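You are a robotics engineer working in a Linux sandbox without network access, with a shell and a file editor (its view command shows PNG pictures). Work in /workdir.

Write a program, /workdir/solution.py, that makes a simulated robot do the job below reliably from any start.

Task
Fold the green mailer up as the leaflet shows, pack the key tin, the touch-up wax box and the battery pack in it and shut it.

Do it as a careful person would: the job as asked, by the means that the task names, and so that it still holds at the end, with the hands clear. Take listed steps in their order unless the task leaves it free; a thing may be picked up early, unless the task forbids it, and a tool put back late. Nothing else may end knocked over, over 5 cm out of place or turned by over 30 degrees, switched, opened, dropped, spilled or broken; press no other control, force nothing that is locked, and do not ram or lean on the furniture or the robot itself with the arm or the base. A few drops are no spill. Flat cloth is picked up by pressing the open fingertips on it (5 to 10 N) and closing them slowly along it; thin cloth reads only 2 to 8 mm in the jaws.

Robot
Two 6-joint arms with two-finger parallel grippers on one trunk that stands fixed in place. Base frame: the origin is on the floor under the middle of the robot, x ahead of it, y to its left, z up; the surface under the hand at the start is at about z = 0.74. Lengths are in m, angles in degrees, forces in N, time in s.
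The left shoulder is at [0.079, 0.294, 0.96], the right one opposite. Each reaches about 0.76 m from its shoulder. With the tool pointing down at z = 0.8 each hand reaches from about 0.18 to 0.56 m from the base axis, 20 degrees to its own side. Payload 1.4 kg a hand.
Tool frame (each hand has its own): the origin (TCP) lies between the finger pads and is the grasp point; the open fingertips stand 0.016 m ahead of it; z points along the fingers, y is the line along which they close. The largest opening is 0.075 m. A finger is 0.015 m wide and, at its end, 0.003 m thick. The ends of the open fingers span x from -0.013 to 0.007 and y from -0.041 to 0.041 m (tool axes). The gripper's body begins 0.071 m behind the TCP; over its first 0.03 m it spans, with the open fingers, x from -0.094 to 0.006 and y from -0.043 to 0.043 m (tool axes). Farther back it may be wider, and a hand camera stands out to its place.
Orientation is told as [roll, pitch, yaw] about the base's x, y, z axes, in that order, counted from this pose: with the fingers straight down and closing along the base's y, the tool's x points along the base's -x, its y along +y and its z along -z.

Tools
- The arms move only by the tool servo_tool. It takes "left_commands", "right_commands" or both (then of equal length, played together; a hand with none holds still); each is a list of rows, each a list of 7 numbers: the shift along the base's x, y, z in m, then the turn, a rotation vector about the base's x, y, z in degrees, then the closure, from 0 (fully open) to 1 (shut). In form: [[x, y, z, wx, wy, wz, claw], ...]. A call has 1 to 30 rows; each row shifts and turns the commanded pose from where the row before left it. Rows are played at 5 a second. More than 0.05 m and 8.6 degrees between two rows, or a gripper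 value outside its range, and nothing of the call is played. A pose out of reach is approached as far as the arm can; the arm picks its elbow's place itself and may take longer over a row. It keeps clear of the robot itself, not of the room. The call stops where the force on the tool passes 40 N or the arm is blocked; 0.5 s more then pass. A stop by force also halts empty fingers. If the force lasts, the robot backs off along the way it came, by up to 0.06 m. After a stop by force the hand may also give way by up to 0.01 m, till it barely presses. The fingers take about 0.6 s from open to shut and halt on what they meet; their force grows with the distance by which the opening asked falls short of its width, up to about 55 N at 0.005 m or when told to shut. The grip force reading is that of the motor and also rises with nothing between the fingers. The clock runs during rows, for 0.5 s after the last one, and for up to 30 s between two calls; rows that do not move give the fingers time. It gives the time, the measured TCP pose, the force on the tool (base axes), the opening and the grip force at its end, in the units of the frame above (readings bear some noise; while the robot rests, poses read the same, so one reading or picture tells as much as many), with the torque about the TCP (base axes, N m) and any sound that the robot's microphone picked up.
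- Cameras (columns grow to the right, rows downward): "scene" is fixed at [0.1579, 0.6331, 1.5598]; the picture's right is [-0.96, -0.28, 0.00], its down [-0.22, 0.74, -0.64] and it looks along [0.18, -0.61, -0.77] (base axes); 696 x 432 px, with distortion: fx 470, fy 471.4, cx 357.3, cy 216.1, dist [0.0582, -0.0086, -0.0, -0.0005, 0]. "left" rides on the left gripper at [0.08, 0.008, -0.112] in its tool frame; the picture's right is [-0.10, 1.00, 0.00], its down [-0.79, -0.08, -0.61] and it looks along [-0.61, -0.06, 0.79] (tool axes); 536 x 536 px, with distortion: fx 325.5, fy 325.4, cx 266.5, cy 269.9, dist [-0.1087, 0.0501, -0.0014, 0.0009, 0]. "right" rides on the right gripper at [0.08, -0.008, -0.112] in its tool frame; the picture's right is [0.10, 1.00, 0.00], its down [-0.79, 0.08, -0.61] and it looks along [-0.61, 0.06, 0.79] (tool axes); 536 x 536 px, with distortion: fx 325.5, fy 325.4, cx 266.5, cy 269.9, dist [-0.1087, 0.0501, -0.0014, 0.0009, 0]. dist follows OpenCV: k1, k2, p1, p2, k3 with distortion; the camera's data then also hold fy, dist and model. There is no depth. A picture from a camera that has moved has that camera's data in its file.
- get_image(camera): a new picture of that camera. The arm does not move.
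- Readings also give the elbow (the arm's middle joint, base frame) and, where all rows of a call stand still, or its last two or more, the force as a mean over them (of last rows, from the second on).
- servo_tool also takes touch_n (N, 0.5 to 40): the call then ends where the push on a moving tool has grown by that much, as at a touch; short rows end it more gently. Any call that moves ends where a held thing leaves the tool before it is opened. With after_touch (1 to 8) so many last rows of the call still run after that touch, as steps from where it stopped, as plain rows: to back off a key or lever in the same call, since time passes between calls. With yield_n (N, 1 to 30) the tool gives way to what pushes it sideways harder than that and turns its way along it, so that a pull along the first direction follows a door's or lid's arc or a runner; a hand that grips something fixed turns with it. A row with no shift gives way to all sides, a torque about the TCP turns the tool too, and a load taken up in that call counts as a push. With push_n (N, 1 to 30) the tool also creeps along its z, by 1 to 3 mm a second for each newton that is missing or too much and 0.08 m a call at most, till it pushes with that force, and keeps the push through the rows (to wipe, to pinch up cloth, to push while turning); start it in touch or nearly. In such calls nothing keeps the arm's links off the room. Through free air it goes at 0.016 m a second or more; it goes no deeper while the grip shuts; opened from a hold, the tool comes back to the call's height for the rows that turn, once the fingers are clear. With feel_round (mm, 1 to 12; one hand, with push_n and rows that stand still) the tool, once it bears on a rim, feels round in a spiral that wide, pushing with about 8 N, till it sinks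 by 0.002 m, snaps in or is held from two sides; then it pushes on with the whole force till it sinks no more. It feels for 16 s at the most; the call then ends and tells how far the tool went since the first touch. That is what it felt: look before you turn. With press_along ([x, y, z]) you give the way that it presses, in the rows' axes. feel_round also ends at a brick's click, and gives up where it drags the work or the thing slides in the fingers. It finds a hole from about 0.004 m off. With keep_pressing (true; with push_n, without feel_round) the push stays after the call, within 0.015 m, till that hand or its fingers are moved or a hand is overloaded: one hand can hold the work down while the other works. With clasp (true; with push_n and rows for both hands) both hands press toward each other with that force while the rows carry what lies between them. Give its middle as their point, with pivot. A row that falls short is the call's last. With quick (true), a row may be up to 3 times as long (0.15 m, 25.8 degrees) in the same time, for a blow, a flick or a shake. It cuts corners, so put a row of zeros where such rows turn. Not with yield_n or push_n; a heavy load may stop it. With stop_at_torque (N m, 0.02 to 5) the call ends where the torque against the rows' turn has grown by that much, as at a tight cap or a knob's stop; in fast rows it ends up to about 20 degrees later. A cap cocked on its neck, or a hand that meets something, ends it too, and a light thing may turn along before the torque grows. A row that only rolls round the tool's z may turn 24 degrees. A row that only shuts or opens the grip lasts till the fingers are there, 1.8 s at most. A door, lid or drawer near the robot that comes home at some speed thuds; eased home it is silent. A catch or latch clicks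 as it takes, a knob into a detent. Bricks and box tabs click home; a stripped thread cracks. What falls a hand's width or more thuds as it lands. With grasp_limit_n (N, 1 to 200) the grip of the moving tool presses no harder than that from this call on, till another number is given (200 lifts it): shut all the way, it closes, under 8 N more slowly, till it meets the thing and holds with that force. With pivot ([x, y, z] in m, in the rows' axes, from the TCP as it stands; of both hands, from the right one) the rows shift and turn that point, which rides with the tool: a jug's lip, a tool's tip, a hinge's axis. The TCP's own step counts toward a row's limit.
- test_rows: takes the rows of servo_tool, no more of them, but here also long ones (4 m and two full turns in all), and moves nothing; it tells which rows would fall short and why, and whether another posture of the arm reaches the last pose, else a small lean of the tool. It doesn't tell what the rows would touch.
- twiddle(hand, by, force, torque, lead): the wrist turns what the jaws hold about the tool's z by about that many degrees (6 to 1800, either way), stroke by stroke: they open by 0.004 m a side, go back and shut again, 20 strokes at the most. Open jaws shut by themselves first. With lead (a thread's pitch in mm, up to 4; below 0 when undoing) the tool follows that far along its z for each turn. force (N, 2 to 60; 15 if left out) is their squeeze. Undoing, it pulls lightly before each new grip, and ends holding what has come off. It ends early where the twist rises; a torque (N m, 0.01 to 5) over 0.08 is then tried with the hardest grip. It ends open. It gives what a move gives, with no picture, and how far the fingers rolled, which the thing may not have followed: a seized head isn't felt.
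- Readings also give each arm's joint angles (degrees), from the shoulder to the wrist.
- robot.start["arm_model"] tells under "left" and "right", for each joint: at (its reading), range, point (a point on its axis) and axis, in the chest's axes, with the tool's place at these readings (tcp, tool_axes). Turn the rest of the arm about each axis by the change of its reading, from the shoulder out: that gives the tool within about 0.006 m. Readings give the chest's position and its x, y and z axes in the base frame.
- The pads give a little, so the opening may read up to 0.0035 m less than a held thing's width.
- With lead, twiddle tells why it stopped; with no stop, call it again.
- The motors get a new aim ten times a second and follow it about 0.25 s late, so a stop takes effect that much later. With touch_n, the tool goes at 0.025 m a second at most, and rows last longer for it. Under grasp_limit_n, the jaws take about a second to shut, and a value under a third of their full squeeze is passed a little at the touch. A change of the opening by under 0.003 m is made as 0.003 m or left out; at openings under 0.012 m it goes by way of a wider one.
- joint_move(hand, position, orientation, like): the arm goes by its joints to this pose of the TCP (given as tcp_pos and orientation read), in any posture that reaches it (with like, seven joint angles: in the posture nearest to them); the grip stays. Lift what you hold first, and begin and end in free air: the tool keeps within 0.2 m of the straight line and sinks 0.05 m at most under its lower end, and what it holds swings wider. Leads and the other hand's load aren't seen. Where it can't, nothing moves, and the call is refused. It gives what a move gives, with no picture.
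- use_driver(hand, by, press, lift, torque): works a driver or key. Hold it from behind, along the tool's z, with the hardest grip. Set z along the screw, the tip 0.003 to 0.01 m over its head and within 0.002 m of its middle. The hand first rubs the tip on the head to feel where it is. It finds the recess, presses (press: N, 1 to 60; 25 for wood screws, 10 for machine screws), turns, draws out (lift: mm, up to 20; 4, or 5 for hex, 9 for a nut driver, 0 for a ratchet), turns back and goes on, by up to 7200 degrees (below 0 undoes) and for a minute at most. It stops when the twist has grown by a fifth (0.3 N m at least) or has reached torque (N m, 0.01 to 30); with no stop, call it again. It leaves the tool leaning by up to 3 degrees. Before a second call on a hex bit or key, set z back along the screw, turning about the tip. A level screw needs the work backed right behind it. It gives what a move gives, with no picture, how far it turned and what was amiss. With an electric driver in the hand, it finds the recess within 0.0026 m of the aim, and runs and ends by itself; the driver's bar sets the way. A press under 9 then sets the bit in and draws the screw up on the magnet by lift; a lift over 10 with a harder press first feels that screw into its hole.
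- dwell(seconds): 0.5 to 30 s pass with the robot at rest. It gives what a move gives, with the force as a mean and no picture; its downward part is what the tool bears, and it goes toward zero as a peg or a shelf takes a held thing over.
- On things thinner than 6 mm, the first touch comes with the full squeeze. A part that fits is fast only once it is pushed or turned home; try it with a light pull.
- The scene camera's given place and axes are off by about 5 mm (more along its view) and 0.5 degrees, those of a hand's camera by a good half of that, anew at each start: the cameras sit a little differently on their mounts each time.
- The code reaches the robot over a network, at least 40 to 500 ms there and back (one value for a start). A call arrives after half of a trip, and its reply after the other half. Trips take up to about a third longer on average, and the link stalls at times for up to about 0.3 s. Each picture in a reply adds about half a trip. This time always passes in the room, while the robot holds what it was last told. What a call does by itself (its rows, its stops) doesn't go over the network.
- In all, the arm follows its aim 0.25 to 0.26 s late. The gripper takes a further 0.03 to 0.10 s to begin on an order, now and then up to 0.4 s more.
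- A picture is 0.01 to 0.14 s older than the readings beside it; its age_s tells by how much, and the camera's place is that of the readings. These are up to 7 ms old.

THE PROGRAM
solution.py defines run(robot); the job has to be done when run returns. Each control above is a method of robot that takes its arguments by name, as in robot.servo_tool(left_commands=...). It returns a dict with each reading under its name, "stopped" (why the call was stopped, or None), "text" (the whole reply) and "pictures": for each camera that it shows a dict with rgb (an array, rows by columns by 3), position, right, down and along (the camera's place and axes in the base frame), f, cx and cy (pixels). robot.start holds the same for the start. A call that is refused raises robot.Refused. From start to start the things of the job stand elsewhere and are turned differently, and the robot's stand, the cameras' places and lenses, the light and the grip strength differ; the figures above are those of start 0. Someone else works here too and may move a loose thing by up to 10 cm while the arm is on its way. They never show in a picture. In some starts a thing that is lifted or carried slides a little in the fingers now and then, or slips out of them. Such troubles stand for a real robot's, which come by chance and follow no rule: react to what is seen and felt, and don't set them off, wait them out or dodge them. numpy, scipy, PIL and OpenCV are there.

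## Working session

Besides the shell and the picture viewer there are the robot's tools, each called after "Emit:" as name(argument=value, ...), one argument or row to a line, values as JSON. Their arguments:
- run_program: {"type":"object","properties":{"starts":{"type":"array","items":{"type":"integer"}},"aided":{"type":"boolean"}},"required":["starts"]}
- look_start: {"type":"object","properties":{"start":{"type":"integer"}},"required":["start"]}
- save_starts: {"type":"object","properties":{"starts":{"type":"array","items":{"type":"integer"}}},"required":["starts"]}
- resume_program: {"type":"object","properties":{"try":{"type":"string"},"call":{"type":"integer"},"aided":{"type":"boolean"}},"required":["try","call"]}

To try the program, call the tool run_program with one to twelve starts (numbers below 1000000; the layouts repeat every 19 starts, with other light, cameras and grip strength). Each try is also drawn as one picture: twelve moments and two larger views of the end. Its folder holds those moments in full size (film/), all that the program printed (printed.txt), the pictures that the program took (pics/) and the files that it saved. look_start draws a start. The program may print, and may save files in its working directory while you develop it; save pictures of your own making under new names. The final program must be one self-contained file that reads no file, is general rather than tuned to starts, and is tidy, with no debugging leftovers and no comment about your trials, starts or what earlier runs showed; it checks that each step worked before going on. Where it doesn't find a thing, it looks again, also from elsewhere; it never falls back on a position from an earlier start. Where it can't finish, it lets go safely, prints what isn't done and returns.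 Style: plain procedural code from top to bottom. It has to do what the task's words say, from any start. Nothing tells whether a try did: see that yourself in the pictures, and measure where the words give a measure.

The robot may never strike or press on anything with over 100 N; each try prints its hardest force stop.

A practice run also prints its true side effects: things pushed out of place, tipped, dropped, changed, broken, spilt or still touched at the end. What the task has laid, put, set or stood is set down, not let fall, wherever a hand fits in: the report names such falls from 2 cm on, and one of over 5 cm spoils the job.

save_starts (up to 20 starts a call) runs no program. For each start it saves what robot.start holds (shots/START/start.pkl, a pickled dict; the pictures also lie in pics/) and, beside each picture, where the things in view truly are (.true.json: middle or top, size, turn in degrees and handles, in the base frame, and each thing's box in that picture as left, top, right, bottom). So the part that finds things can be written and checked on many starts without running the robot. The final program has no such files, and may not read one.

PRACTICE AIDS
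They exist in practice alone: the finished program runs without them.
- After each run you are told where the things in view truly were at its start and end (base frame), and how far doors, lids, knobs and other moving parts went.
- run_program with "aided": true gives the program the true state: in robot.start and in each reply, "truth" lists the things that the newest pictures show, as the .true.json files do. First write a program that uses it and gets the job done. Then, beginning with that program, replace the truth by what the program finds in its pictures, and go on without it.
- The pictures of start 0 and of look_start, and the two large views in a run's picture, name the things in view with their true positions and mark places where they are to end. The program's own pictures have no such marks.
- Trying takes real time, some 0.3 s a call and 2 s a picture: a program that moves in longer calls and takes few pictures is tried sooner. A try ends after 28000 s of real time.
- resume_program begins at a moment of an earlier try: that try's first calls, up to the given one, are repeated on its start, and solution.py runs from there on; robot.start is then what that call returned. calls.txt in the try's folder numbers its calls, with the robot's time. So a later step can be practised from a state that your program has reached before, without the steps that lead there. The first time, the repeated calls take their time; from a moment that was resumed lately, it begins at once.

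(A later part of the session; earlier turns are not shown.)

Emit:
run_program(
  starts=[224,225,226,227,228,229,230,231,232,233,234,235],
)

```text
start 224: the program ran to its end; ended at 771 s after 437 calls; force stops 6, the hardest at 44 N; side effects: none; picture: runs/086_start224/film.png
truly, at the start (base frame, m): green mailer middle [0.426, 0.031, 0.741], turned -98.0 degrees; key tin middle [0.575, 0.237, 0.748], turned 2.0 degrees; green mailer inside top [0.43, 0.031, 0.743], turned -98.0 degrees; touch-up wax box middle [0.56, -0.241, 0.748], turned 52.0 degrees; battery pack middle [0.501, -0.328, 0.749], turned 19.0 degrees; pressure gauge middle [0.353, 0.495, 0.762], turned -90.0 degrees; green mailer right front ear middle [0.32, -0.076, 0.741], turned to -0.0 degrees (shut 90.0, open 0.0); green mailer right wall top middle [0.402, -0.132, 0.741], turned to 0.0 degrees (shut 90.0, open 0.0); green mailer right inner wall middle [0.397, -0.166, 0.741], turned to 0.0 degrees (shut 90.0, open 0.0); green mailer right outer wall middle [0.407, -0.097, 0.741], turned to -0.0 degrees (shut 90.0, open 0.0); hammer arrester middle [0.42, 0.514, 0.779], turned -90.0 degrees; hammer arrester middle [0.42, 0.572, 0.779], turned -90.0 degrees; sealing ring middle [0.353, 0.572, 0.744], turned 90.0 degrees; green mailer front wall middle [0.336, 0.044, 0.741], turned to 0.0 degrees (shut 90.0, open 0.0); green mailer right back ear middle [0.496, -0.102, 0.741], turned to 0.0 degrees (shut 90.0, open 0.0); green mailer back wall middle [0.515, 0.018, 0.741], turned to -0.0 degrees (shut 90.0, open 0.0)
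truly, at the end (base frame, m): green mailer middle [0.376, 0.002, 0.741], turned -91.0 degrees; green mailer right wall top middle [0.375, -0.094, 0.804], turned to 91.4 degrees (shut 90.0, open 0.0); green mailer left wall top middle [0.378, 0.097, 0.805], turned to 83.3 degrees (shut 90.0, open 0.0); green mailer right lid wing middle [0.376, -0.08, 0.779], turned to 102.3 degrees (shut 90.0, open 0.0); green mailer left front ear middle [0.345, 0.097, 0.772], turned to 89.5 degrees (shut 90.0, open 0.0); green mailer left lid wing middle [0.379, 0.083, 0.779], turned to 103.2 degrees (shut 90.0, open 0.0); green mailer right outer wall middle [0.375, -0.097, 0.773], turned to 89.6 degrees (shut 90.0, open 0.0); green mailer right inner wall middle [0.375, -0.09, 0.773], turned to 87.9 degrees (shut 90.0, open 0.0); green mailer left inner wall middle [0.378, 0.093, 0.774], turned to 96.0 degrees (shut 90.0, open 0.0); green mailer left outer wall middle [0.378, 0.1, 0.773], turned to 89.6 degrees (shut 90.0, open 0.0); green mailer lid middle [0.377, 0.002, 0.802], turned to 91.5 degrees (shut 90.0, open 0.0); green mailer front wall middle [0.317, 0.002, 0.773], turned to 89.2 degrees (shut 90.0, open 0.0); green mailer tuck flap middle [0.32, 0.002, 0.772], turned to 88.1 degrees (shut 90.0, open 0.0); green mailer back wall middle [0.435, 0.001, 0.773], turned to 90.8 degrees (shut 90.0, open 0.0); pressure gauge middle [0.353, 0.495, 0.762], turned -90.0 degrees
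truly, parts that move: green mailer right front ear turns from 90 (shut) to 0 (open) degrees: -0 at the start, -63 to 147 on the way, 89.5 at the end; green mailer right wall top turns from 90 (shut) to 0 (open) degrees: 0 at the start, 0 to 94.9 on the way, 91.4 at the end; green mailer right inner wall turns from 90 (shut) to 0 (open) degrees: 0 at the start, 0 to 125.8 on the way, 87.9 at the end; green mailer right outer wall turns from 90 (shut) to 0 (open) degrees: -0 at the start, -0.1 to 90.5 on the way, 89.6 at the end; green mailer front wall turns from 90 (shut) to 0 (open) degrees: 0 at the start, 0 to 156.7 on the way, 89.2 at the end; green mailer right back ear turns from 90 (shut) to 0 (open) degrees: 0 at the start, -17.6 to 136.5 on the way, 89.5 at the end; green mailer back wall turns from 90 (shut) to 0 (open) degrees: -0 at the start, -0 to 144 on the way, 90.8 at the end; green mailer left outer wall turns from 90 (shut) to 0 (open) degrees: -0 at the start, -0.2 to 90.5 on the way, 89.6 at the end
The mailer is folded, packed and shut.

start 225: the program ran to its end; ended at 795 s after 476 calls; force stops 0; side effects: none; picture: runs/086_start225/film.png
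truly, at the start (base frame, m): green mailer middle [0.297, -0.061, 0.741], turned -105.0 degrees; key tin middle [0.462, 0.174, 0.748], turned 67.0 degrees; green mailer inside top [0.301, -0.062, 0.743], turned -105.0 degrees; touch-up wax box middle [0.586, -0.296, 0.748], turned 82.0 degrees; battery pack middle [0.458, -0.311, 0.749], turned -120.0 degrees; green mailer left front ear middle [0.244, 0.08, 0.741], turned to -0.0 degrees (shut 90.0, open 0.0); green mailer left outer wall middle [0.332, 0.065, 0.741], turned to -0.0 degrees (shut 90.0, open 0.0); green mailer left wall top middle [0.341, 0.098, 0.741], turned to 0.0 degrees (shut 90.0, open 0.0); green mailer left inner wall middle [0.35, 0.131, 0.741], turned to 0.0 degrees (shut 90.0, open 0.0); green mailer front wall middle [0.21, -0.037, 0.741], turned to 0.0 degrees (shut 90.0, open 0.0); green mailer left back ear middle [0.415, 0.032, 0.741], turned to 0.0 degrees (shut 90.0, open 0.0); green mailer back wall middle [0.385, -0.085, 0.741], turned to -0.0 degrees (shut 90.0, open 0.0); green mailer right front ear middle [0.179, -0.154, 0.741], turned to -0.0 degrees (shut 90.0, open 0.0); green mailer left lid wing middle [0.5, -0.002, 0.741], turned to 0.0 degrees (shut 90.0, open 0.0); green mailer right outer wall middle [0.263, -0.186, 0.741], turned to -0.0 degrees (shut 90.0, open 0.0); green mailer lid middle [0.47, -0.109, 0.741], turned to -0.0 degrees (shut 90.0, open 0.0)
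truly, at the end (base frame, m): green mailer left wall top middle [0.397, 0.097, 0.805], turned to 78.0 degrees (shut 90.0, open 0.0); green mailer right wall top middle [0.392, -0.094, 0.805], turned to 81.0 degrees (shut 90.0, open 0.0); green mailer left lid wing middle [0.397, 0.083, 0.779], turned to 103.1 degrees (shut 90.0, open 0.0); green mailer left front ear middle [0.364, 0.097, 0.772], turned to 89.5 degrees (shut 90.0, open 0.0); green mailer left inner wall middle [0.397, 0.093, 0.775], turned to 101.2 degrees (shut 90.0, open 0.0); green mailer right lid wing middle [0.393, -0.081, 0.779], turned to 102.2 degrees (shut 90.0, open 0.0); green mailer right front ear middle [0.358, -0.093, 0.772], turned to 89.5 degrees (shut 90.0, open 0.0); green mailer left outer wall middle [0.397, 0.1, 0.773], turned to 89.7 degrees (shut 90.0, open 0.0); green mailer right inner wall middle [0.392, -0.09, 0.775], turned to 98.3 degrees (shut 90.0, open 0.0); green mailer right outer wall middle [0.391, -0.097, 0.773], turned to 89.6 degrees (shut 90.0, open 0.0); green mailer lid middle [0.395, 0.001, 0.802], turned to 91.5 degrees (shut 90.0, open 0.0); green mailer front wall middle [0.335, 0.003, 0.773], turned to 89.2 degrees (shut 90.0, open 0.0); green mailer tuck flap middle [0.338, 0.003, 0.772], turned to 88.1 degrees (shut 90.0, open 0.0); green mailer back wall middle [0.453, 0.0, 0.773], turned to 90.8 degrees (shut 90.0, open 0.0); leaflet middle [0.758, 0.009, 0.873], turned -88.0 degrees
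truly, parts that move: green mailer left front ear turns from 90 (shut) to 0 (open) degrees: -0 at the start, -59.4 to 150.9 on the way, 89.5 at the end; green mailer left outer wall turns from 90 (shut) to 0 (open) degrees: -0 at the start, -5.8 to 90.6 on the way, 89.7 at the end; green mailer left wall top turns from 90 (shut) to 0 (open) degrees: 0 at the start, -0.9 to 80.6 on the way, 78 at the end; green mailer left inner wall turns from 90 (shut) to 0 (open) degrees: 0 at the start, 0 to 136 on the way, 101.2 at the end; green mailer front wall turns from 90 (shut) to 0 (open) degrees: 0 at the start, 0 to 155.7 on the way, 89.2 at the end; green mailer left back ear turns from 90 (shut) to 0 (open) degrees: 0 at the start, -25.8 to 165.3 on the way, 89.5 at the end; green mailer back wall turns from 90 (shut) to 0 (open) degrees: -0 at the start, -0.9 to 149 on the way, 90.8 at the end; green mailer right front ear turns from 90 (shut) to 0 (open) degrees: -0 at the start, -59.4 to 149.2 on the way, 89.5 at the end
The mailer is folded, packed and shut.

start 226: the program ran to its end; ended at 1006 s after 530 calls; force stops 1, the hardest at 41 N; side effects: none; picture: runs/086_start226/film.png
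truly, at the start (base frame, m): green mailer middle [0.275, 0.04, 0.741], turned -116.0 degrees; key tin middle [0.507, 0.244, 0.748], turned 173.0 degrees; green mailer inside top [0.279, 0.039, 0.743], turned -116.0 degrees; touch-up wax box middle [0.524, -0.217, 0.748], turned -100.0 degrees; battery pack middle [0.334, -0.269, 0.749], turned -168.0 degrees; green mailer left outer wall middle [0.332, 0.157, 0.741], turned to -0.0 degrees (shut 90.0, open 0.0); green mailer left wall top middle [0.347, 0.189, 0.741], turned to 0.0 degrees (shut 90.0, open 0.0); green mailer left front ear middle [0.248, 0.188, 0.741], turned to -0.0 degrees (shut 90.0, open 0.0); green mailer right back ear middle [0.303, -0.108, 0.741], turned to 0.0 degrees (shut 90.0, open 0.0); green mailer left back ear middle [0.408, 0.111, 0.741], turned to 0.0 degrees (shut 90.0, open 0.0); green mailer left inner wall middle [0.362, 0.22, 0.741], turned to 0.0 degrees (shut 90.0, open 0.0); green mailer right lid wing middle [0.39, -0.137, 0.741], turned to 0.0 degrees (shut 90.0, open 0.0); green mailer front wall middle [0.194, 0.08, 0.741], turned to 0.0 degrees (shut 90.0, open 0.0); green mailer back wall middle [0.357, 0.001, 0.741], turned to -0.0 degrees (shut 90.0, open 0.0); green mailer right outer wall middle [0.219, -0.077, 0.741], turned to -0.0 degrees (shut 90.0, open 0.0); green mailer right wall top middle [0.204, -0.108, 0.741], turned to 0.0 degrees (shut 90.0, open 0.0)
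truly, at the end (base frame, m): green mailer middle [0.39, 0.004, 0.741], turned -90.0 degrees; green mailer right wall top middle [0.39, -0.091, 0.805], turned to 81.5 degrees (shut 90.0, open 0.0); green mailer left wall top middle [0.391, 0.099, 0.805], turned to 88.2 degrees (shut 90.0, open 0.0); green mailer left front ear middle [0.358, 0.1, 0.772], turned to 89.5 degrees (shut 90.0, open 0.0); green mailer right lid wing middle [0.391, -0.078, 0.779], turned to 102.4 degrees (shut 90.0, open 0.0); green mailer left lid wing middle [0.392, 0.086, 0.779], turned to 103.2 degrees (shut 90.0, open 0.0); green mailer right inner wall middle [0.39, -0.087, 0.775], turned to 97.8 degrees (shut 90.0, open 0.0); green mailer right outer wall middle [0.39, -0.094, 0.773], turned to 89.6 degrees (shut 90.0, open 0.0); green mailer left outer wall middle [0.391, 0.103, 0.773], turned to 89.6 degrees (shut 90.0, open 0.0); green mailer left inner wall middle [0.391, 0.096, 0.774], turned to 91.1 degrees (shut 90.0, open 0.0); green mailer lid middle [0.391, 0.004, 0.802], turned to 91.5 degrees (shut 90.0, open 0.0); green mailer front wall middle [0.331, 0.005, 0.773], turned to 89.3 degrees (shut 90.0, open 0.0); green mailer tuck flap middle [0.334, 0.005, 0.772], turned to 88.1 degrees (shut 90.0, open 0.0); green mailer back wall middle [0.449, 0.004, 0.773], turned to 90.8 degrees (shut 90.0, open 0.0); leaflet middle [0.713, 0.079, 0.873], turned -89.0 degrees
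truly, parts that move: green mailer left outer wall turns from 90 (shut) to 0 (open) degrees: -0 at the start, -0.1 to 90.6 on the way, 89.6 at the end; green mailer left wall top turns from 90 (shut) to 0 (open) degrees: 0 at the start, -0.9 to 90 on the way, 88.2 at the end; green mailer left front ear turns from 90 (shut) to 0 (open) degrees: -0 at the start, -75.2 to 161.9 on the way, 89.5 at the end; green mailer right back ear turns from 90 (shut) to 0 (open) degrees: 0 at the start, -20.6 to 136.9 on the way, 89.5 at the end; green mailer left back ear turns from 90 (shut) to 0 (open) degrees: 0 at the start, -20.6 to 169.5 on the way, 89.5 at the end; green mailer left inner wall turns from 90 (shut) to 0 (open) degrees: 0 at the start, 0 to 131.9 on the way, 91.1 at the end; green mailer right lid wing turns from 90 (shut) to 0 (open) degrees: 0 at the start, -1.2 to 172 on the way, 102.4 at the end; green mailer front wall turns from 90 (shut) to 0 (open) degrees: 0 at the start, 0 to 160.5 on the way, 89.3 at the end
raising the back wall: the mailer is not where it was
raising the back wall: the mailer is not where it was
The mailer is folded, packed and shut.

start 227: the program ran to its end; ended at 773 s after 450 calls; force stops 1, the hardest at 50 N; side effects: none; picture: runs/086_start227/film.png
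truly, at the start (base frame, m): green mailer middle [0.29, 0.095, 0.741], turned -95.0 degrees; key tin middle [0.507, 0.317, 0.748], turned -162.0 degrees; green mailer inside top [0.294, 0.095, 0.743], turned -95.0 degrees; touch-up wax box middle [0.47, -0.107, 0.748], turned 175.0 degrees; battery pack middle [0.427, -0.229, 0.749], turned -115.0 degrees; green mailer left outer wall middle [0.3, 0.225, 0.741], turned to -0.0 degrees (shut 90.0, open 0.0); green mailer left wall top middle [0.303, 0.26, 0.741], turned to 0.0 degrees (shut 90.0, open 0.0); green mailer left inner wall middle [0.306, 0.294, 0.741], turned to 0.0 degrees (shut 90.0, open 0.0); green mailer left back ear middle [0.389, 0.209, 0.741], turned to 0.0 degrees (shut 90.0, open 0.0); green mailer left front ear middle [0.211, 0.223, 0.741], turned to -0.0 degrees (shut 90.0, open 0.0); green mailer back wall middle [0.381, 0.088, 0.741], turned to -0.0 degrees (shut 90.0, open 0.0); green mailer left lid wing middle [0.478, 0.191, 0.741], turned to 0.0 degrees (shut 90.0, open 0.0); green mailer front wall middle [0.2, 0.102, 0.741], turned to 0.0 degrees (shut 90.0, open 0.0); green mailer lid middle [0.469, 0.081, 0.741], turned to -0.0 degrees (shut 90.0, open 0.0); green mailer right back ear middle [0.369, -0.033, 0.741], turned to 0.0 degrees (shut 90.0, open 0.0); green mailer right outer wall middle [0.28, -0.034, 0.741], turned to -0.0 degrees (shut 90.0, open 0.0)
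truly, at the end (base frame, m): green mailer middle [0.372, -0.002, 0.741], turned -91.0 degrees; green mailer right wall top middle [0.37, -0.097, 0.805], turned to 86.4 degrees (shut 90.0, open 0.0); green mailer left wall top middle [0.373, 0.093, 0.805], turned to 89.7 degrees (shut 90.0, open 0.0); green mailer right front ear middle [0.337, -0.097, 0.772], turned to 89.5 degrees (shut 90.0, open 0.0); green mailer right lid wing middle [0.371, -0.084, 0.779], turned to 102.3 degrees (shut 90.0, open 0.0); green mailer left lid wing middle [0.374, 0.079, 0.779], turned to 103.3 degrees (shut 90.0, open 0.0); green mailer left front ear middle [0.34, 0.093, 0.772], turned to 89.5 degrees (shut 90.0, open 0.0); green mailer right outer wall middle [0.37, -0.101, 0.773], turned to 89.6 degrees (shut 90.0, open 0.0); green mailer right inner wall middle [0.37, -0.094, 0.774], turned to 93.0 degrees (shut 90.0, open 0.0); green mailer left outer wall middle [0.373, 0.096, 0.773], turned to 89.6 degrees (shut 90.0, open 0.0); green mailer left inner wall middle [0.373, 0.089, 0.774], turned to 89.7 degrees (shut 90.0, open 0.0); green mailer lid middle [0.372, -0.002, 0.802], turned to 91.5 degrees (shut 90.0, open 0.0); green mailer front wall middle [0.312, -0.001, 0.773], turned to 89.3 degrees (shut 90.0, open 0.0); green mailer tuck flap middle [0.315, -0.001, 0.772], turned to 88.1 degrees (shut 90.0, open 0.0); green mailer back wall middle [0.43, -0.003, 0.773], turned to 90.8 degrees (shut 90.0, open 0.0); leaflet middle [0.724, 0.06, 0.873], turned -90.0 degrees
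truly, parts that move: green mailer left outer wall turns from 90 (shut) to 0 (open) degrees: -0 at the start, -1.3 to 90.5 on the way, 89.6 at the end; green mailer left wall top turns from 90 (shut) to 0 (open) degrees: 0 at the start, -0.5 to 90.7 on the way, 89.7 at the end; green mailer left inner wall turns from 90 (shut) to 0 (open) degrees: 0 at the start, 0 to 135.1 on the way, 89.7 at the end; green mailer left back ear turns from 90 (shut) to 0 (open) degrees: 0 at the start, -14 to 163 on the way, 89.5 at the end; green mailer left front ear turns from 90 (shut) to 0 (open) degrees: -0 at the start, -70.5 to 162.8 on the way, 89.5 at the end; green mailer back wall turns from 90 (shut) to 0 (open) degrees: -0 at the start, -0.6 to 142.8 on the way, 90.8 at the end; green mailer left lid wing turns from 90 (shut) to 0 (open) degrees: 0 at the start, 0 to 172 on the way, 103.3 at the end; green mailer front wall turns from 90 (shut) to 0 (open) degrees: 0 at the start, 0 to 159 on the way, 89.3 at the end
The mailer is folded, packed and shut.

start 228: the program ran to its end; ended at 807 s after 486 calls; force stops 1, the hardest at 40 N; side effects: none; picture: runs/086_start228/film.png
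truly, at the start (base frame, m): green mailer middle [0.24, 0.096, 0.741], turned -87.0 degrees; key tin middle [0.465, 0.377, 0.748], turned -8.0 degrees; green mailer inside top [0.244, 0.096, 0.743], turned -87.0 degrees; touch-up wax box middle [0.475, -0.162, 0.748], turned -1.0 degrees; battery pack middle [0.265, -0.217, 0.749], turned 80.0 degrees; green mailer right back ear middle [0.336, -0.02, 0.741], turned to 0.0 degrees (shut 90.0, open 0.0); green mailer right inner wall middle [0.251, -0.103, 0.741], turned to 0.0 degrees (shut 90.0, open 0.0); green mailer right wall top middle [0.249, -0.069, 0.741], turned to 0.0 degrees (shut 90.0, open 0.0); green mailer right outer wall middle [0.247, -0.034, 0.741], turned to -0.0 degrees (shut 90.0, open 0.0); green mailer right lid wing middle [0.426, -0.005, 0.741], turned to 0.0 degrees (shut 90.0, open 0.0); green mailer left back ear middle [0.323, 0.222, 0.741], turned to 0.0 degrees (shut 90.0, open 0.0); green mailer back wall middle [0.331, 0.101, 0.741], turned to -0.0 degrees (shut 90.0, open 0.0); green mailer left outer wall middle [0.233, 0.226, 0.741], turned to -0.0 degrees (shut 90.0, open 0.0); green mailer right front ear middle [0.158, -0.03, 0.741], turned to -0.0 degrees (shut 90.0, open 0.0); green mailer left wall top middle [0.231, 0.261, 0.741], turned to 0.0 degrees (shut 90.0, open 0.0); green mailer left lid wing middle [0.414, 0.216, 0.741], turned to 0.0 degrees (shut 90.0, open 0.0)
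truly, at the end (base frame, m): green mailer middle [0.392, 0.001, 0.741], turned -89.0 degrees; green mailer right wall top middle [0.394, -0.094, 0.805], turned to 79.3 degrees (shut 90.0, open 0.0); green mailer left wall top middle [0.391, 0.097, 0.805], turned to 79.7 degrees (shut 90.0, open 0.0); green mailer right front ear middle [0.361, -0.094, 0.772], turned to 89.5 degrees (shut 90.0, open 0.0); green mailer right lid wing middle [0.395, -0.081, 0.779], turned to 99.9 degrees (shut 90.0, open 0.0); green mailer right inner wall middle [0.394, -0.09, 0.775], turned to 99.9 degrees (shut 90.0, open 0.0); green mailer left lid wing middle [0.392, 0.083, 0.779], turned to 103.0 degrees (shut 90.0, open 0.0); green mailer right outer wall middle [0.394, -0.097, 0.773], turned to 89.7 degrees (shut 90.0, open 0.0); green mailer left inner wall middle [0.391, 0.093, 0.775], turned to 99.5 degrees (shut 90.0, open 0.0); green mailer left outer wall middle [0.391, 0.1, 0.773], turned to 89.6 degrees (shut 90.0, open 0.0); green mailer lid middle [0.393, 0.002, 0.802], turned to 91.5 degrees (shut 90.0, open 0.0); green mailer front wall middle [0.333, 0.001, 0.773], turned to 89.2 degrees (shut 90.0, open 0.0); green mailer tuck flap middle [0.336, 0.001, 0.772], turned to 88.1 degrees (shut 90.0, open 0.0); green mailer back wall middle [0.451, 0.002, 0.773], turned to 90.8 degrees (shut 90.0, open 0.0); leaflet middle [0.709, 0.125, 0.873], turned -92.0 degrees
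truly, parts that move: green mailer right back ear turns from 90 (shut) to 0 (open) degrees: 0 at the start, -23.6 to 134.7 on the way, 89.5 at the end; green mailer right inner wall turns from 90 (shut) to 0 (open) degrees: 0 at the start, 0 to 131.6 on the way, 99.9 at the end; green mailer right wall top turns from 90 (shut) to 0 (open) degrees: 0 at the start, 0 to 82.6 on the way, 79.3 at the end; green mailer right outer wall turns from 90 (shut) to 0 (open) degrees: -0 at the start, -0.1 to 90.6 on the way, 89.7 at the end; green mailer right lid wing turns from 90 (shut) to 0 (open) degrees: 0 at the start, -0.9 to 172 on the way, 99.9 at the end; green mailer left back ear turns from 90 (shut) to 0 (open) degrees: 0 at the start, -23.6 to 164.8 on the way, 89.5 at the end; green mailer back wall turns from 90 (shut) to 0 (open) degrees: -0 at the start, -0.5 to 145.9 on the way, 90.8 at the end; green mailer left outer wall turns from 90 (shut) to 0 (open) degrees: -0 at the start, -0.2 to 90.5 on the way, 89.6 at the end
The mailer is folded, packed and shut.

start 229: the program ran to its end; ended at 755 s after 448 calls; force stops 1, the hardest at 42 N; side effects: none; picture: runs/086_start229/film.png
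truly, at the start (base frame, m): green mailer middle [0.419, -0.079, 0.741], turned -77.0 degrees; key tin middle [0.563, 0.252, 0.748], turned -163.0 degrees; green mailer inside top [0.423, -0.078, 0.743], turned -77.0 degrees; touch-up wax box middle [0.633, -0.272, 0.748], turned -86.0 degrees; battery pack middle [0.559, -0.3, 0.749], turned 115.0 degrees; green mailer left inner wall middle [0.374, 0.115, 0.741], turned to 0.0 degrees (shut 90.0, open 0.0); green mailer left wall top middle [0.382, 0.082, 0.741], turned to 0.0 degrees (shut 90.0, open 0.0); green mailer left front ear middle [0.305, 0.019, 0.741], turned to -0.0 degrees (shut 90.0, open 0.0); green mailer left outer wall middle [0.39, 0.048, 0.741], turned to -0.0 degrees (shut 90.0, open 0.0); green mailer right front ear middle [0.36, -0.217, 0.741], turned to -0.0 degrees (shut 90.0, open 0.0); green mailer left back ear middle [0.479, 0.06, 0.741], turned to 0.0 degrees (shut 90.0, open 0.0); green mailer right outer wall middle [0.449, -0.205, 0.741], turned to -0.0 degrees (shut 90.0, open 0.0); green mailer front wall middle [0.331, -0.099, 0.741], turned to 0.0 degrees (shut 90.0, open 0.0); green mailer right wall top middle [0.457, -0.239, 0.741], turned to 0.0 degrees (shut 90.0, open 0.0); green mailer right inner wall middle [0.464, -0.273, 0.741], turned to 0.0 degrees (shut 90.0, open 0.0); green mailer back wall middle [0.508, -0.058, 0.741], turned to -0.0 degrees (shut 90.0, open 0.0)
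truly, at the end (base frame, m): green mailer middle [0.404, 0.007, 0.741], turned -91.0 degrees; green mailer left wall top middle [0.406, 0.103, 0.805], turned to 82.2 degrees (shut 90.0, open 0.0); green mailer right wall top middle [0.401, -0.088, 0.805], turned to 79.6 degrees (shut 90.0, open 0.0); green mailer left front ear middle [0.373, 0.103, 0.772], turned to 89.5 degrees (shut 90.0, open 0.0); green mailer left lid wing middle [0.407, 0.089, 0.779], turned to 103.1 degrees (shut 90.0, open 0.0); green mailer right front ear middle [0.368, -0.087, 0.772], turned to 89.5 degrees (shut 90.0, open 0.0); green mailer right lid wing middle [0.403, -0.075, 0.779], turned to 102.1 degrees (shut 90.0, open 0.0); green mailer left inner wall middle [0.406, 0.099, 0.774], turned to 97.1 degrees (shut 90.0, open 0.0); green mailer left outer wall middle [0.406, 0.106, 0.773], turned to 89.6 degrees (shut 90.0, open 0.0); green mailer right inner wall middle [0.402, -0.084, 0.775], turned to 99.6 degrees (shut 90.0, open 0.0); green mailer right outer wall middle [0.401, -0.091, 0.773], turned to 89.6 degrees (shut 90.0, open 0.0); green mailer lid middle [0.404, 0.007, 0.802], turned to 91.5 degrees (shut 90.0, open 0.0); green mailer front wall middle [0.344, 0.009, 0.773], turned to 89.2 degrees (shut 90.0, open 0.0); green mailer tuck flap middle [0.348, 0.009, 0.772], turned to 88.1 degrees (shut 90.0, open 0.0); green mailer back wall middle [0.462, 0.006, 0.773], turned to 90.8 degrees (shut 90.0, open 0.0); hammer arrester middle [0.42, 0.464, 0.779], turned -90.0 degrees
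truly, parts that move: green mailer left inner wall turns from 90 (shut) to 0 (open) degrees: 0 at the start, 0 to 134 on the way, 97.1 at the end; green mailer left wall top turns from 90 (shut) to 0 (open) degrees: 0 at the start, -0.3 to 83.2 on the way, 82.2 at the end; green mailer left front ear turns from 90 (shut) to 0 (open) degrees: -0 at the start, -73.1 to 163.4 on the way, 89.5 at the end; green mailer left outer wall turns from 90 (shut) to 0 (open) degrees: -0 at the start, -0.1 to 90.6 on the way, 89.6 at the end; green mailer right front ear turns from 90 (shut) to 0 (open) degrees: -0 at the start, -69.6 to 149.8 on the way, 89.5 at the end; green mailer left back ear turns from 90 (shut) to 0 (open) degrees: 0 at the start, -17.3 to 170.5 on the way, 89.5 at the end; green mailer right outer wall turns from 90 (shut) to 0 (open) degrees: -0 at the start, -0.1 to 90.5 on the way, 89.6 at the end; green mailer front wall turns from 90 (shut) to 0 (open) degrees: 0 at the start, 0 to 159.8 on the way, 89.2 at the end
The mailer is folded, packed and shut.

start 230: the program ran to its end; ended at 807 s after 480 calls; force stops 3, the hardest at 41 N; side effects: none; picture: runs/086_start230/film.png
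truly, at the start (base frame, m): green mailer middle [0.29, 0.026, 0.741], turned -88.0 degrees; key tin middle [0.283, 0.321, 0.748], turned 159.0 degrees; green mailer inside top [0.294, 0.026, 0.743], turned -88.0 degrees; touch-up wax box middle [0.518, -0.183, 0.748], turned 160.0 degrees; battery pack middle [0.311, -0.276, 0.749], turned 158.0 degrees; green mailer right inner wall middle [0.297, -0.174, 0.741], turned to 0.0 degrees (shut 90.0, open 0.0); green mailer right wall top middle [0.295, -0.139, 0.741], turned to 0.0 degrees (shut 90.0, open 0.0); green mailer right outer wall middle [0.294, -0.104, 0.741], turned to -0.0 degrees (shut 90.0, open 0.0); green mailer right back ear middle [0.383, -0.093, 0.741], turned to 0.0 degrees (shut 90.0, open 0.0); green mailer front wall middle [0.2, 0.023, 0.741], turned to 0.0 degrees (shut 90.0, open 0.0); green mailer left outer wall middle [0.286, 0.155, 0.741], turned to -0.0 degrees (shut 90.0, open 0.0); green mailer left front ear middle [0.197, 0.144, 0.741], turned to -0.0 degrees (shut 90.0, open 0.0); green mailer right front ear middle [0.205, -0.098, 0.741], turned to -0.0 degrees (shut 90.0, open 0.0); green mailer right lid wing middle [0.474, -0.079, 0.741], turned to 0.0 degrees (shut 90.0, open 0.0); green mailer left wall top middle [0.285, 0.19, 0.741], turned to 0.0 degrees (shut 90.0, open 0.0); green mailer back wall middle [0.381, 0.028, 0.741], turned to -0.0 degrees (shut 90.0, open 0.0)
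truly, at the end (base frame, m): green mailer middle [0.379, 0.032, 0.741], turned -88.0 degrees; green mailer left wall top middle [0.375, 0.128, 0.805], turned to 80.8 degrees (shut 90.0, open 0.0); green mailer right wall top middle [0.383, -0.063, 0.804], turned to 91.6 degrees (shut 90.0, open 0.0); green mailer right lid wing middle [0.383, -0.051, 0.779], turned to 99.2 degrees (shut 90.0, open 0.0); green mailer left lid wing middle [0.377, 0.114, 0.779], turned to 102.9 degrees (shut 90.0, open 0.0); green mailer left inner wall middle [0.375, 0.124, 0.775], turned to 98.5 degrees (shut 90.0, open 0.0); green mailer right outer wall middle [0.383, -0.066, 0.773], turned to 89.6 degrees (shut 90.0, open 0.0); green mailer left outer wall middle [0.375, 0.131, 0.773], turned to 89.6 degrees (shut 90.0, open 0.0); green mailer right inner wall middle [0.383, -0.059, 0.773], turned to 87.8 degrees (shut 90.0, open 0.0); green mailer lid middle [0.38, 0.032, 0.802], turned to 91.5 degrees (shut 90.0, open 0.0); green mailer front wall middle [0.32, 0.03, 0.773], turned to 89.3 degrees (shut 90.0, open 0.0); green mailer tuck flap middle [0.323, 0.03, 0.772], turned to 88.1 degrees (shut 90.0, open 0.0); green mailer back wall middle [0.438, 0.035, 0.773], turned to 90.8 degrees (shut 90.0, open 0.0); leaflet middle [0.715, 0.03, 0.873], turned -89.0 degrees
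truly, parts that move: green mailer right inner wall turns from 90 (shut) to 0 (open) degrees: 0 at the start, 0 to 136.9 on the way, 87.8 at the end; green mailer right wall top turns from 90 (shut) to 0 (open) degrees: 0 at the start, 0 to 95 on the way, 91.6 at the end; green mailer right outer wall turns from 90 (shut) to 0 (open) degrees: -0 at the start, -0.1 to 90.5 on the way, 89.6 at the end; green mailer right back ear turns from 90 (shut) to 0 (open) degrees: 0 at the start, -15.3 to 141.2 on the way, 89.5 at the end; green mailer front wall turns from 90 (shut) to 0 (open) degrees: 0 at the start, 0 to 158.7 on the way, 89.3 at the end; green mailer left outer wall turns from 90 (shut) to 0 (open) degrees: -0 at the start, -0.1 to 90.5 on the way, 89.6 at the end; green mailer left front ear turns from 90 (shut) to 0 (open) degrees: -0 at the start, -69.6 to 167.2 on the way, 89.5 at the end; green mailer right front ear turns from 90 (shut) to 0 (open) degrees: -0 at the start, -69.6 to 145.7 on the way, 89.5 at the end
making room for the blank: the key tin is not held
The mailer is folded, packed and shut.

start 231: the program ran to its end; ended at 758 s after 435 calls; force stops 0; side effects: none; picture: runs/086_start231/film.png
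truly, at the start (base frame, m): green mailer middle [0.325, -0.006, 0.741], turned -79.0 degrees; key tin middle [0.537, 0.262, 0.748], turned -125.0 degrees; green mailer inside top [0.329, -0.005, 0.743], turned -79.0 degrees; touch-up wax box middle [0.478, -0.2, 0.748], turned 99.0 degrees; battery pack middle [0.559, -0.153, 0.749], turned -157.0 degrees; green mailer left outer wall middle [0.3, 0.122, 0.741], turned to -0.0 degrees (shut 90.0, open 0.0); green mailer left wall top middle [0.294, 0.156, 0.741], turned to 0.0 degrees (shut 90.0, open 0.0); green mailer left inner wall middle [0.287, 0.19, 0.741], turned to 0.0 degrees (shut 90.0, open 0.0); green mailer left back ear middle [0.39, 0.13, 0.741], turned to 0.0 degrees (shut 90.0, open 0.0); green mailer left front ear middle [0.214, 0.097, 0.741], turned to -0.0 degrees (shut 90.0, open 0.0); green mailer back wall middle [0.414, 0.011, 0.741], turned to -0.0 degrees (shut 90.0, open 0.0); green mailer front wall middle [0.236, -0.023, 0.741], turned to 0.0 degrees (shut 90.0, open 0.0); green mailer left lid wing middle [0.481, 0.137, 0.741], turned to 0.0 degrees (shut 90.0, open 0.0); green mailer lid middle [0.501, 0.028, 0.741], turned to -0.0 degrees (shut 90.0, open 0.0); green mailer right outer wall middle [0.349, -0.133, 0.741], turned to -0.0 degrees (shut 90.0, open 0.0); green mailer right back ear middle [0.435, -0.108, 0.741], turned to 0.0 degrees (shut 90.0, open 0.0)
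truly, at the end (base frame, m): green mailer middle [0.378, 0.021, 0.741], turned -88.0 degrees; green mailer right wall top middle [0.381, -0.074, 0.805], turned to 87.2 degrees (shut 90.0, open 0.0); green mailer left wall top middle [0.375, 0.116, 0.805], turned to 88.3 degrees (shut 90.0, open 0.0); green mailer right lid wing middle [0.381, -0.063, 0.779], turned to 98.8 degrees (shut 90.0, open 0.0); green mailer left lid wing middle [0.376, 0.103, 0.779], turned to 102.9 degrees (shut 90.0, open 0.0); green mailer left front ear middle [0.342, 0.115, 0.772], turned to 89.5 degrees (shut 90.0, open 0.0); green mailer right outer wall middle [0.381, -0.078, 0.773], turned to 89.6 degrees (shut 90.0, open 0.0); green mailer right inner wall middle [0.381, -0.071, 0.774], turned to 92.2 degrees (shut 90.0, open 0.0); green mailer left outer wall middle [0.375, 0.119, 0.773], turned to 89.6 degrees (shut 90.0, open 0.0); green mailer left inner wall middle [0.375, 0.112, 0.774], turned to 91.1 degrees (shut 90.0, open 0.0); green mailer lid middle [0.378, 0.021, 0.802], turned to 91.5 degrees (shut 90.0, open 0.0); green mailer front wall middle [0.318, 0.019, 0.773], turned to 89.3 degrees (shut 90.0, open 0.0); green mailer tuck flap middle [0.322, 0.019, 0.772], turned to 88.1 degrees (shut 90.0, open 0.0); green mailer back wall middle [0.436, 0.023, 0.773], turned to 90.8 degrees (shut 90.0, open 0.0)
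truly, parts that move: green mailer left outer wall turns from 90 (shut) to 0 (open) degrees: -0 at the start, -3.6 to 90.5 on the way, 89.6 at the end; green mailer left wall top turns from 90 (shut) to 0 (open) degrees: 0 at the start, -0.4 to 90.2 on the way, 88.3 at the end; green mailer left inner wall turns from 90 (shut) to 0 (open) degrees: 0 at the start, 0 to 137.1 on the way, 91.1 at the end; green mailer left back ear turns from 90 (shut) to 0 (open) degrees: 0 at the start, -17.9 to 162.3 on the way, 89.5 at the end; green mailer left front ear turns from 90 (shut) to 0 (open) degrees: -0 at the start, -69.5 to 166.6 on the way, 89.5 at the end; green mailer back wall turns from 90 (shut) to 0 (open) degrees: -0 at the start, -1.2 to 146.1 on the way, 90.8 at the end; green mailer front wall turns from 90 (shut) to 0 (open) degrees: 0 at the start, 0 to 158.7 on the way, 89.3 at the end; green mailer left lid wing turns from 90 (shut) to 0 (open) degrees: 0 at the start, 0 to 172 on the way, 102.9 at the end
making room for the blank: the touch-up wax box is not where it was
The mailer is folded, packed and shut.

start 232: the program ran to its end; ended at 815 s after 463 calls; force stops 1, the hardest at 42 N; side effects: none; picture: runs/086_start232/film.png
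truly, at the start (base frame, m): green mailer middle [0.251, -0.054, 0.741], turned -76.0 degrees; key tin middle [0.389, 0.256, 0.748], turned -6.0 degrees; green mailer inside top [0.255, -0.053, 0.743], turned -76.0 degrees; touch-up wax box middle [0.561, -0.239, 0.748], turned -22.0 degrees; battery pack middle [0.558, -0.108, 0.749], turned 126.0 degrees; green mailer right outer wall middle [0.283, -0.18, 0.741], turned to -0.0 degrees (shut 90.0, open 0.0); green mailer right wall top middle [0.291, -0.214, 0.741], turned to 0.0 degrees (shut 90.0, open 0.0); green mailer left wall top middle [0.211, 0.106, 0.741], turned to 0.0 degrees (shut 90.0, open 0.0); green mailer left outer wall middle [0.219, 0.072, 0.741], turned to -0.0 degrees (shut 90.0, open 0.0); green mailer left back ear middle [0.308, 0.085, 0.741], turned to 0.0 degrees (shut 90.0, open 0.0); green mailer left inner wall middle [0.202, 0.139, 0.741], turned to 0.0 degrees (shut 90.0, open 0.0); green mailer right back ear middle [0.367, -0.15, 0.741], turned to 0.0 degrees (shut 90.0, open 0.0); green mailer right inner wall middle [0.3, -0.247, 0.741], turned to 0.0 degrees (shut 90.0, open 0.0); green mailer right front ear middle [0.194, -0.194, 0.741], turned to -0.0 degrees (shut 90.0, open 0.0); green mailer back wall middle [0.339, -0.032, 0.741], turned to -0.0 degrees (shut 90.0, open 0.0); green mailer left front ear middle [0.135, 0.041, 0.741], turned to -0.0 degrees (shut 90.0, open 0.0)
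truly, at the end (base frame, m): green mailer middle [0.391, 0.0, 0.741], turned -90.0 degrees; green mailer left wall top middle [0.391, 0.095, 0.805], turned to 79.0 degrees (shut 90.0, open 0.0); green mailer right wall top middle [0.391, -0.096, 0.805], turned to 85.2 degrees (shut 90.0, open 0.0); green mailer left lid wing middle [0.392, 0.081, 0.779], turned to 103.0 degrees (shut 90.0, open 0.0); green mailer left front ear middle [0.358, 0.095, 0.772], turned to 89.5 degrees (shut 90.0, open 0.0); green mailer right front ear middle [0.358, -0.096, 0.772], turned to 89.5 degrees (shut 90.0, open 0.0); green mailer right lid wing middle [0.392, -0.084, 0.779], turned to 99.2 degrees (shut 90.0, open 0.0); green mailer left inner wall middle [0.391, 0.091, 0.775], turned to 100.2 degrees (shut 90.0, open 0.0); green mailer left outer wall middle [0.391, 0.098, 0.773], turned to 89.7 degrees (shut 90.0, open 0.0); green mailer right outer wall middle [0.391, -0.099, 0.773], turned to 89.6 degrees (shut 90.0, open 0.0); green mailer right inner wall middle [0.391, -0.092, 0.774], turned to 94.2 degrees (shut 90.0, open 0.0); green mailer lid middle [0.392, 0.0, 0.802], turned to 91.5 degrees (shut 90.0, open 0.0); green mailer front wall middle [0.332, 0.0, 0.773], turned to 89.2 degrees (shut 90.0, open 0.0); green mailer tuck flap middle [0.335, 0.0, 0.772], turned to 88.1 degrees (shut 90.0, open 0.0); green mailer back wall middle [0.45, -0.001, 0.773], turned to 90.8 degrees (shut 90.0, open 0.0); leaflet middle [0.724, 0.01, 0.873], turned -90.0 degrees
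truly, parts that move: green mailer right outer wall turns from 90 (shut) to 0 (open) degrees: -0 at the start, -0.1 to 90.6 on the way, 89.6 at the end; green mailer right wall top turns from 90 (shut) to 0 (open) degrees: 0 at the start, 0 to 87.7 on the way, 85.2 at the end; green mailer left wall top turns from 90 (shut) to 0 (open) degrees: 0 at the start, -0.9 to 81.3 on the way, 79 at the end; green mailer left outer wall turns from 90 (shut) to 0 (open) degrees: -0 at the start, -0.2 to 90.5 on the way, 89.7 at the end; green mailer left back ear turns from 90 (shut) to 0 (open) degrees: 0 at the start, -18.4 to 163.7 on the way, 89.5 at the end; green mailer left inner wall turns from 90 (shut) to 0 (open) degrees: 0 at the start, 0 to 137.4 on the way, 100.2 at the end; green mailer right back ear turns from 90 (shut) to 0 (open) degrees: 0 at the start, -18.4 to 140.6 on the way, 89.5 at the end; green mailer right inner wall turns from 90 (shut) to 0 (open) degrees: 0 at the start, 0 to 135.1 on the way, 94.2 at the end
The mailer is folded, packed and shut.

start 233: the program ran to its end; ended at 909 s after 536 calls; force stops 2, the hardest at 45 N; side effects: none; picture: runs/086_start233/film.png
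truly, at the start (base frame, m): green mailer middle [0.338, -0.061, 0.741], turned -76.0 degrees; key tin middle [0.561, 0.175, 0.748], turned -81.0 degrees; green mailer inside top [0.342, -0.06, 0.743], turned -76.0 degrees; touch-up wax box middle [0.254, -0.253, 0.748], turned 150.0 degrees; battery pack middle [0.581, -0.269, 0.749], turned -49.0 degrees; green mailer left outer wall middle [0.306, 0.065, 0.741], turned to -0.0 degrees (shut 90.0, open 0.0); green mailer left front ear middle [0.221, 0.035, 0.741], turned to -0.0 degrees (shut 90.0, open 0.0); green mailer left wall top middle [0.297, 0.099, 0.741], turned to 0.0 degrees (shut 90.0, open 0.0); green mailer left inner wall middle [0.289, 0.132, 0.741], turned to 0.0 degrees (shut 90.0, open 0.0); green mailer front wall middle [0.25, -0.083, 0.741], turned to 0.0 degrees (shut 90.0, open 0.0); green mailer left back ear middle [0.394, 0.079, 0.741], turned to 0.0 degrees (shut 90.0, open 0.0); green mailer right front ear middle [0.281, -0.2, 0.741], turned to -0.0 degrees (shut 90.0, open 0.0); green mailer right wall top middle [0.378, -0.221, 0.741], turned to 0.0 degrees (shut 90.0, open 0.0); green mailer right outer wall middle [0.37, -0.187, 0.741], turned to -0.0 degrees (shut 90.0, open 0.0); green mailer right inner wall middle [0.387, -0.254, 0.741], turned to 0.0 degrees (shut 90.0, open 0.0); green mailer back wall middle [0.426, -0.038, 0.741], turned to -0.0 degrees (shut 90.0, open 0.0)
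truly, at the end (base frame, m): green mailer middle [0.38, 0.016, 0.741], turned -90.0 degrees; green mailer right wall top middle [0.379, -0.079, 0.804], turned to 92.0 degrees (shut 90.0, open 0.0); green mailer left wall top middle [0.381, 0.111, 0.805], turned to 87.7 degrees (shut 90.0, open 0.0); green mailer right front ear middle [0.346, -0.079, 0.772], turned to 89.5 degrees (shut 90.0, open 0.0); green mailer right lid wing middle [0.38, -0.066, 0.779], turned to 102.3 degrees (shut 90.0, open 0.0); green mailer right outer wall middle [0.379, -0.083, 0.773], turned to 89.6 degrees (shut 90.0, open 0.0); green mailer left front ear middle [0.347, 0.111, 0.772], turned to 89.5 degrees (shut 90.0, open 0.0); green mailer left lid wing middle [0.381, 0.098, 0.779], turned to 103.2 degrees (shut 90.0, open 0.0); green mailer right inner wall middle [0.379, -0.075, 0.773], turned to 87.3 degrees (shut 90.0, open 0.0); green mailer left outer wall middle [0.381, 0.114, 0.773], turned to 89.6 degrees (shut 90.0, open 0.0); green mailer left inner wall middle [0.381, 0.107, 0.774], turned to 91.7 degrees (shut 90.0, open 0.0); green mailer lid middle [0.381, 0.016, 0.802], turned to 91.5 degrees (shut 90.0, open 0.0); green mailer front wall middle [0.321, 0.016, 0.773], turned to 89.3 degrees (shut 90.0, open 0.0); green mailer tuck flap middle [0.324, 0.016, 0.772], turned to 88.1 degrees (shut 90.0, open 0.0); green mailer back wall middle [0.439, 0.016, 0.773], turned to 90.8 degrees (shut 90.0, open 0.0)
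truly, parts that move: green mailer left outer wall turns from 90 (shut) to 0 (open) degrees: -0 at the start, -3 to 90.5 on the way, 89.6 at the end; green mailer left front ear turns from 90 (shut) to 0 (open) degrees: -0 at the start, -74.9 to 153.2 on the way, 89.5 at the end; green mailer left wall top turns from 90 (shut) to 0 (open) degrees: 0 at the start, -1.3 to 89.7 on the way, 87.7 at the end; green mailer left inner wall turns from 90 (shut) to 0 (open) degrees: 0 at the start, 0 to 136.1 on the way, 91.7 at the end; green mailer front wall turns from 90 (shut) to 0 (open) degrees: 0 at the start, 0 to 160.3 on the way, 89.3 at the end; green mailer left back ear turns from 90 (shut) to 0 (open) degrees: 0 at the start, -22.9 to 165.8 on the way, 89.5 at the end; green mailer right front ear turns from 90 (shut) to 0 (open) degrees: -0 at the start, -71.4 to 148.3 on the way, 89.5 at the end; green mailer right wall top turns from 90 (shut) to 0 (open) degrees: 0 at the start, 0 to 95 on the way, 92 at the end
raising the back wall: the mailer is not where it was
packing the key tin: the key tin is not held
The mailer is folded, packed and shut.

start 234: the program ran to its end; ended at 826 s after 421 calls; force stops 0; side effects: none; picture: runs/086_start234/film.png
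truly, at the start (base frame, m): green mailer middle [0.41, 0.034, 0.741], turned -88.0 degrees; key tin middle [0.649, 0.24, 0.748], turned -57.0 degrees; green mailer inside top [0.414, 0.034, 0.743], turned -88.0 degrees; touch-up wax box middle [0.601, -0.185, 0.748], turned -5.0 degrees; battery pack middle [0.487, -0.248, 0.749], turned 87.0 degrees; green mailer right front ear middle [0.325, -0.09, 0.741], turned to -0.0 degrees (shut 90.0, open 0.0); green mailer right wall top middle [0.415, -0.131, 0.741], turned to 0.0 degrees (shut 90.0, open 0.0); green mailer right inner wall middle [0.417, -0.165, 0.741], turned to 0.0 degrees (shut 90.0, open 0.0); green mailer right outer wall middle [0.414, -0.096, 0.741], turned to -0.0 degrees (shut 90.0, open 0.0); green mailer front wall middle [0.32, 0.031, 0.741], turned to 0.0 degrees (shut 90.0, open 0.0); green mailer left front ear middle [0.317, 0.152, 0.741], turned to -0.0 degrees (shut 90.0, open 0.0); green mailer left outer wall middle [0.406, 0.164, 0.741], turned to -0.0 degrees (shut 90.0, open 0.0); green mailer right back ear middle [0.503, -0.084, 0.741], turned to 0.0 degrees (shut 90.0, open 0.0); green mailer left wall top middle [0.405, 0.199, 0.741], turned to 0.0 degrees (shut 90.0, open 0.0); green mailer left inner wall middle [0.404, 0.233, 0.741], turned to 0.0 degrees (shut 90.0, open 0.0); green mailer back wall middle [0.501, 0.037, 0.741], turned to -0.0 degrees (shut 90.0, open 0.0)
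truly, at the end (base frame, m): green mailer right wall top middle [0.363, -0.08, 0.805], turned to 84.9 degrees (shut 90.0, open 0.0); green mailer left wall top middle [0.369, 0.11, 0.805], turned to 79.9 degrees (shut 90.0, open 0.0); green mailer right lid wing middle [0.364, -0.068, 0.779], turned to 99.9 degrees (shut 90.0, open 0.0); green mailer right outer wall middle [0.363, -0.083, 0.773], turned to 89.6 degrees (shut 90.0, open 0.0); green mailer right inner wall middle [0.363, -0.076, 0.774], turned to 94.5 degrees (shut 90.0, open 0.0); green mailer left lid wing middle [0.37, 0.097, 0.779], turned to 103.2 degrees (shut 90.0, open 0.0); green mailer left inner wall middle [0.369, 0.106, 0.775], turned to 99.4 degrees (shut 90.0, open 0.0); green mailer left outer wall middle [0.369, 0.114, 0.773], turned to 89.6 degrees (shut 90.0, open 0.0); green mailer lid middle [0.367, 0.015, 0.802], turned to 91.5 degrees (shut 90.0, open 0.0); green mailer front wall middle [0.307, 0.017, 0.773], turned to 89.3 degrees (shut 90.0, open 0.0); green mailer tuck flap middle [0.31, 0.017, 0.772], turned to 88.1 degrees (shut 90.0, open 0.0); green mailer back wall middle [0.425, 0.013, 0.773], turned to 90.8 degrees (shut 90.0, open 0.0)
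truly, parts that move: green mailer right front ear turns from 90 (shut) to 0 (open) degrees: -0 at the start, -69.1 to 153.2 on the way, 89.5 at the end; green mailer right wall top turns from 90 (shut) to 0 (open) degrees: 0 at the start, 0 to 87.6 on the way, 84.9 at the end; green mailer right inner wall turns from 90 (shut) to 0 (open) degrees: 0 at the start, 0 to 133.3 on the way, 94.5 at the end; green mailer right outer wall turns from 90 (shut) to 0 (open) degrees: -0 at the start, -0.2 to 90.5 on the way, 89.6 at the end; green mailer front wall turns from 90 (shut) to 0 (open) degrees: 0 at the start, 0 to 158.5 on the way, 89.3 at the end; green mailer left front ear turns from 90 (shut) to 0 (open) degrees: -0 at the start, -69.1 to 169.1 on the way, 89.5 at the end; green mailer left outer wall turns from 90 (shut) to 0 (open) degrees: -0 at the start, -0.8 to 90.5 on the way, 89.6 at the end; green mailer right back ear turns from 90 (shut) to 0 (open) degrees: 0 at the start, -17.8 to 139.8 on the way, 89.5 at the end
The mailer is folded, packed and shut.

start 235: the program ran to its end; ended at 779 s after 464 calls; force stops 1, the hardest at 46 N; side effects: none; picture: runs/086_start235/film.png
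truly, at the start (base frame, m): green mailer middle [0.284, -0.075, 0.741], turned -84.0 degrees; key tin middle [0.444, 0.263, 0.748], turned -27.0 degrees; green mailer inside top [0.288, -0.075, 0.743], turned -84.0 degrees; touch-up wax box middle [0.458, -0.329, 0.748], turned -148.0 degrees; battery pack middle [0.281, -0.386, 0.749], turned 176.0 degrees; green mailer left outer wall middle [0.27, 0.054, 0.741], turned to -0.0 degrees (shut 90.0, open 0.0); green mailer left wall top middle [0.267, 0.089, 0.741], turned to 0.0 degrees (shut 90.0, open 0.0); green mailer left front ear middle [0.183, 0.036, 0.741], turned to -0.0 degrees (shut 90.0, open 0.0); green mailer left back ear middle [0.36, 0.055, 0.741], turned to 0.0 degrees (shut 90.0, open 0.0); green mailer front wall middle [0.194, -0.085, 0.741], turned to 0.0 degrees (shut 90.0, open 0.0); green mailer left inner wall middle [0.263, 0.123, 0.741], turned to 0.0 degrees (shut 90.0, open 0.0); green mailer back wall middle [0.374, -0.066, 0.741], turned to -0.0 degrees (shut 90.0, open 0.0); green mailer right wall top middle [0.301, -0.239, 0.741], turned to 0.0 degrees (shut 90.0, open 0.0); green mailer right inner wall middle [0.305, -0.273, 0.741], turned to 0.0 degrees (shut 90.0, open 0.0); green mailer right outer wall middle [0.297, -0.205, 0.741], turned to -0.0 degrees (shut 90.0, open 0.0); green mailer right front ear middle [0.208, -0.205, 0.741], turned to -0.0 degrees (shut 90.0, open 0.0)
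truly, at the end (base frame, m): green mailer left wall top middle [0.37, 0.103, 0.805], turned to 82.6 degrees (shut 90.0, open 0.0); green mailer right wall top middle [0.366, -0.088, 0.805], turned to 86.7 degrees (shut 90.0, open 0.0); green mailer left front ear middle [0.337, 0.103, 0.772], turned to 89.5 degrees (shut 90.0, open 0.0); green mailer left lid wing middle [0.37, 0.089, 0.779], turned to 103.1 degrees (shut 90.0, open 0.0); green mailer right front ear middle [0.332, -0.087, 0.772], turned to 89.5 degrees (shut 90.0, open 0.0); green mailer right lid wing middle [0.367, -0.075, 0.779], turned to 102.2 degrees (shut 90.0, open 0.0); green mailer left inner wall middle [0.37, 0.099, 0.774], turned to 96.7 degrees (shut 90.0, open 0.0); green mailer left outer wall middle [0.37, 0.106, 0.773], turned to 89.6 degrees (shut 90.0, open 0.0); green mailer right outer wall middle [0.366, -0.091, 0.773], turned to 89.6 degrees (shut 90.0, open 0.0); green mailer right inner wall middle [0.366, -0.084, 0.774], turned to 92.6 degrees (shut 90.0, open 0.0); green mailer lid middle [0.368, 0.007, 0.802], turned to 91.5 degrees (shut 90.0, open 0.0); green mailer front wall middle [0.308, 0.009, 0.773], turned to 89.3 degrees (shut 90.0, open 0.0); green mailer tuck flap middle [0.312, 0.009, 0.772], turned to 88.1 degrees (shut 90.0, open 0.0); green mailer back wall middle [0.426, 0.006, 0.773], turned to 90.8 degrees (shut 90.0, open 0.0); leaflet middle [0.71, -0.03, 0.873], turned -89.0 degrees
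truly, parts that move: green mailer left outer wall turns from 90 (shut) to 0 (open) degrees: -0 at the start, -0.1 to 90.5 on the way, 89.6 at the end; green mailer left wall top turns from 90 (shut) to 0 (open) degrees: 0 at the start, -0.5 to 83.9 on the way, 82.6 at the end; green mailer left front ear turns from 90 (shut) to 0 (open) degrees: -0 at the start, -70.9 to 165.8 on the way, 89.5 at the end; green mailer left back ear turns from 90 (shut) to 0 (open) degrees: 0 at the start, -16.1 to 165.1 on the way, 89.5 at the end; green mailer front wall turns from 90 (shut) to 0 (open) degrees: 0 at the start, 0 to 159.1 on the way, 89.3 at the end; green mailer left inner wall turns from 90 (shut) to 0 (open) degrees: 0 at the start, 0 to 137.5 on the way, 96.7 at the end; green mailer back wall turns from 90 (shut) to 0 (open) degrees: -0 at the start, -0.5 to 143.3 on the way, 90.8 at the end; green mailer right wall top turns from 90 (shut) to 0 (open) degrees: 0 at the start, 0 to 89.9 on the way, 86.7 at the end
The mailer is folded, packed and shut.
```

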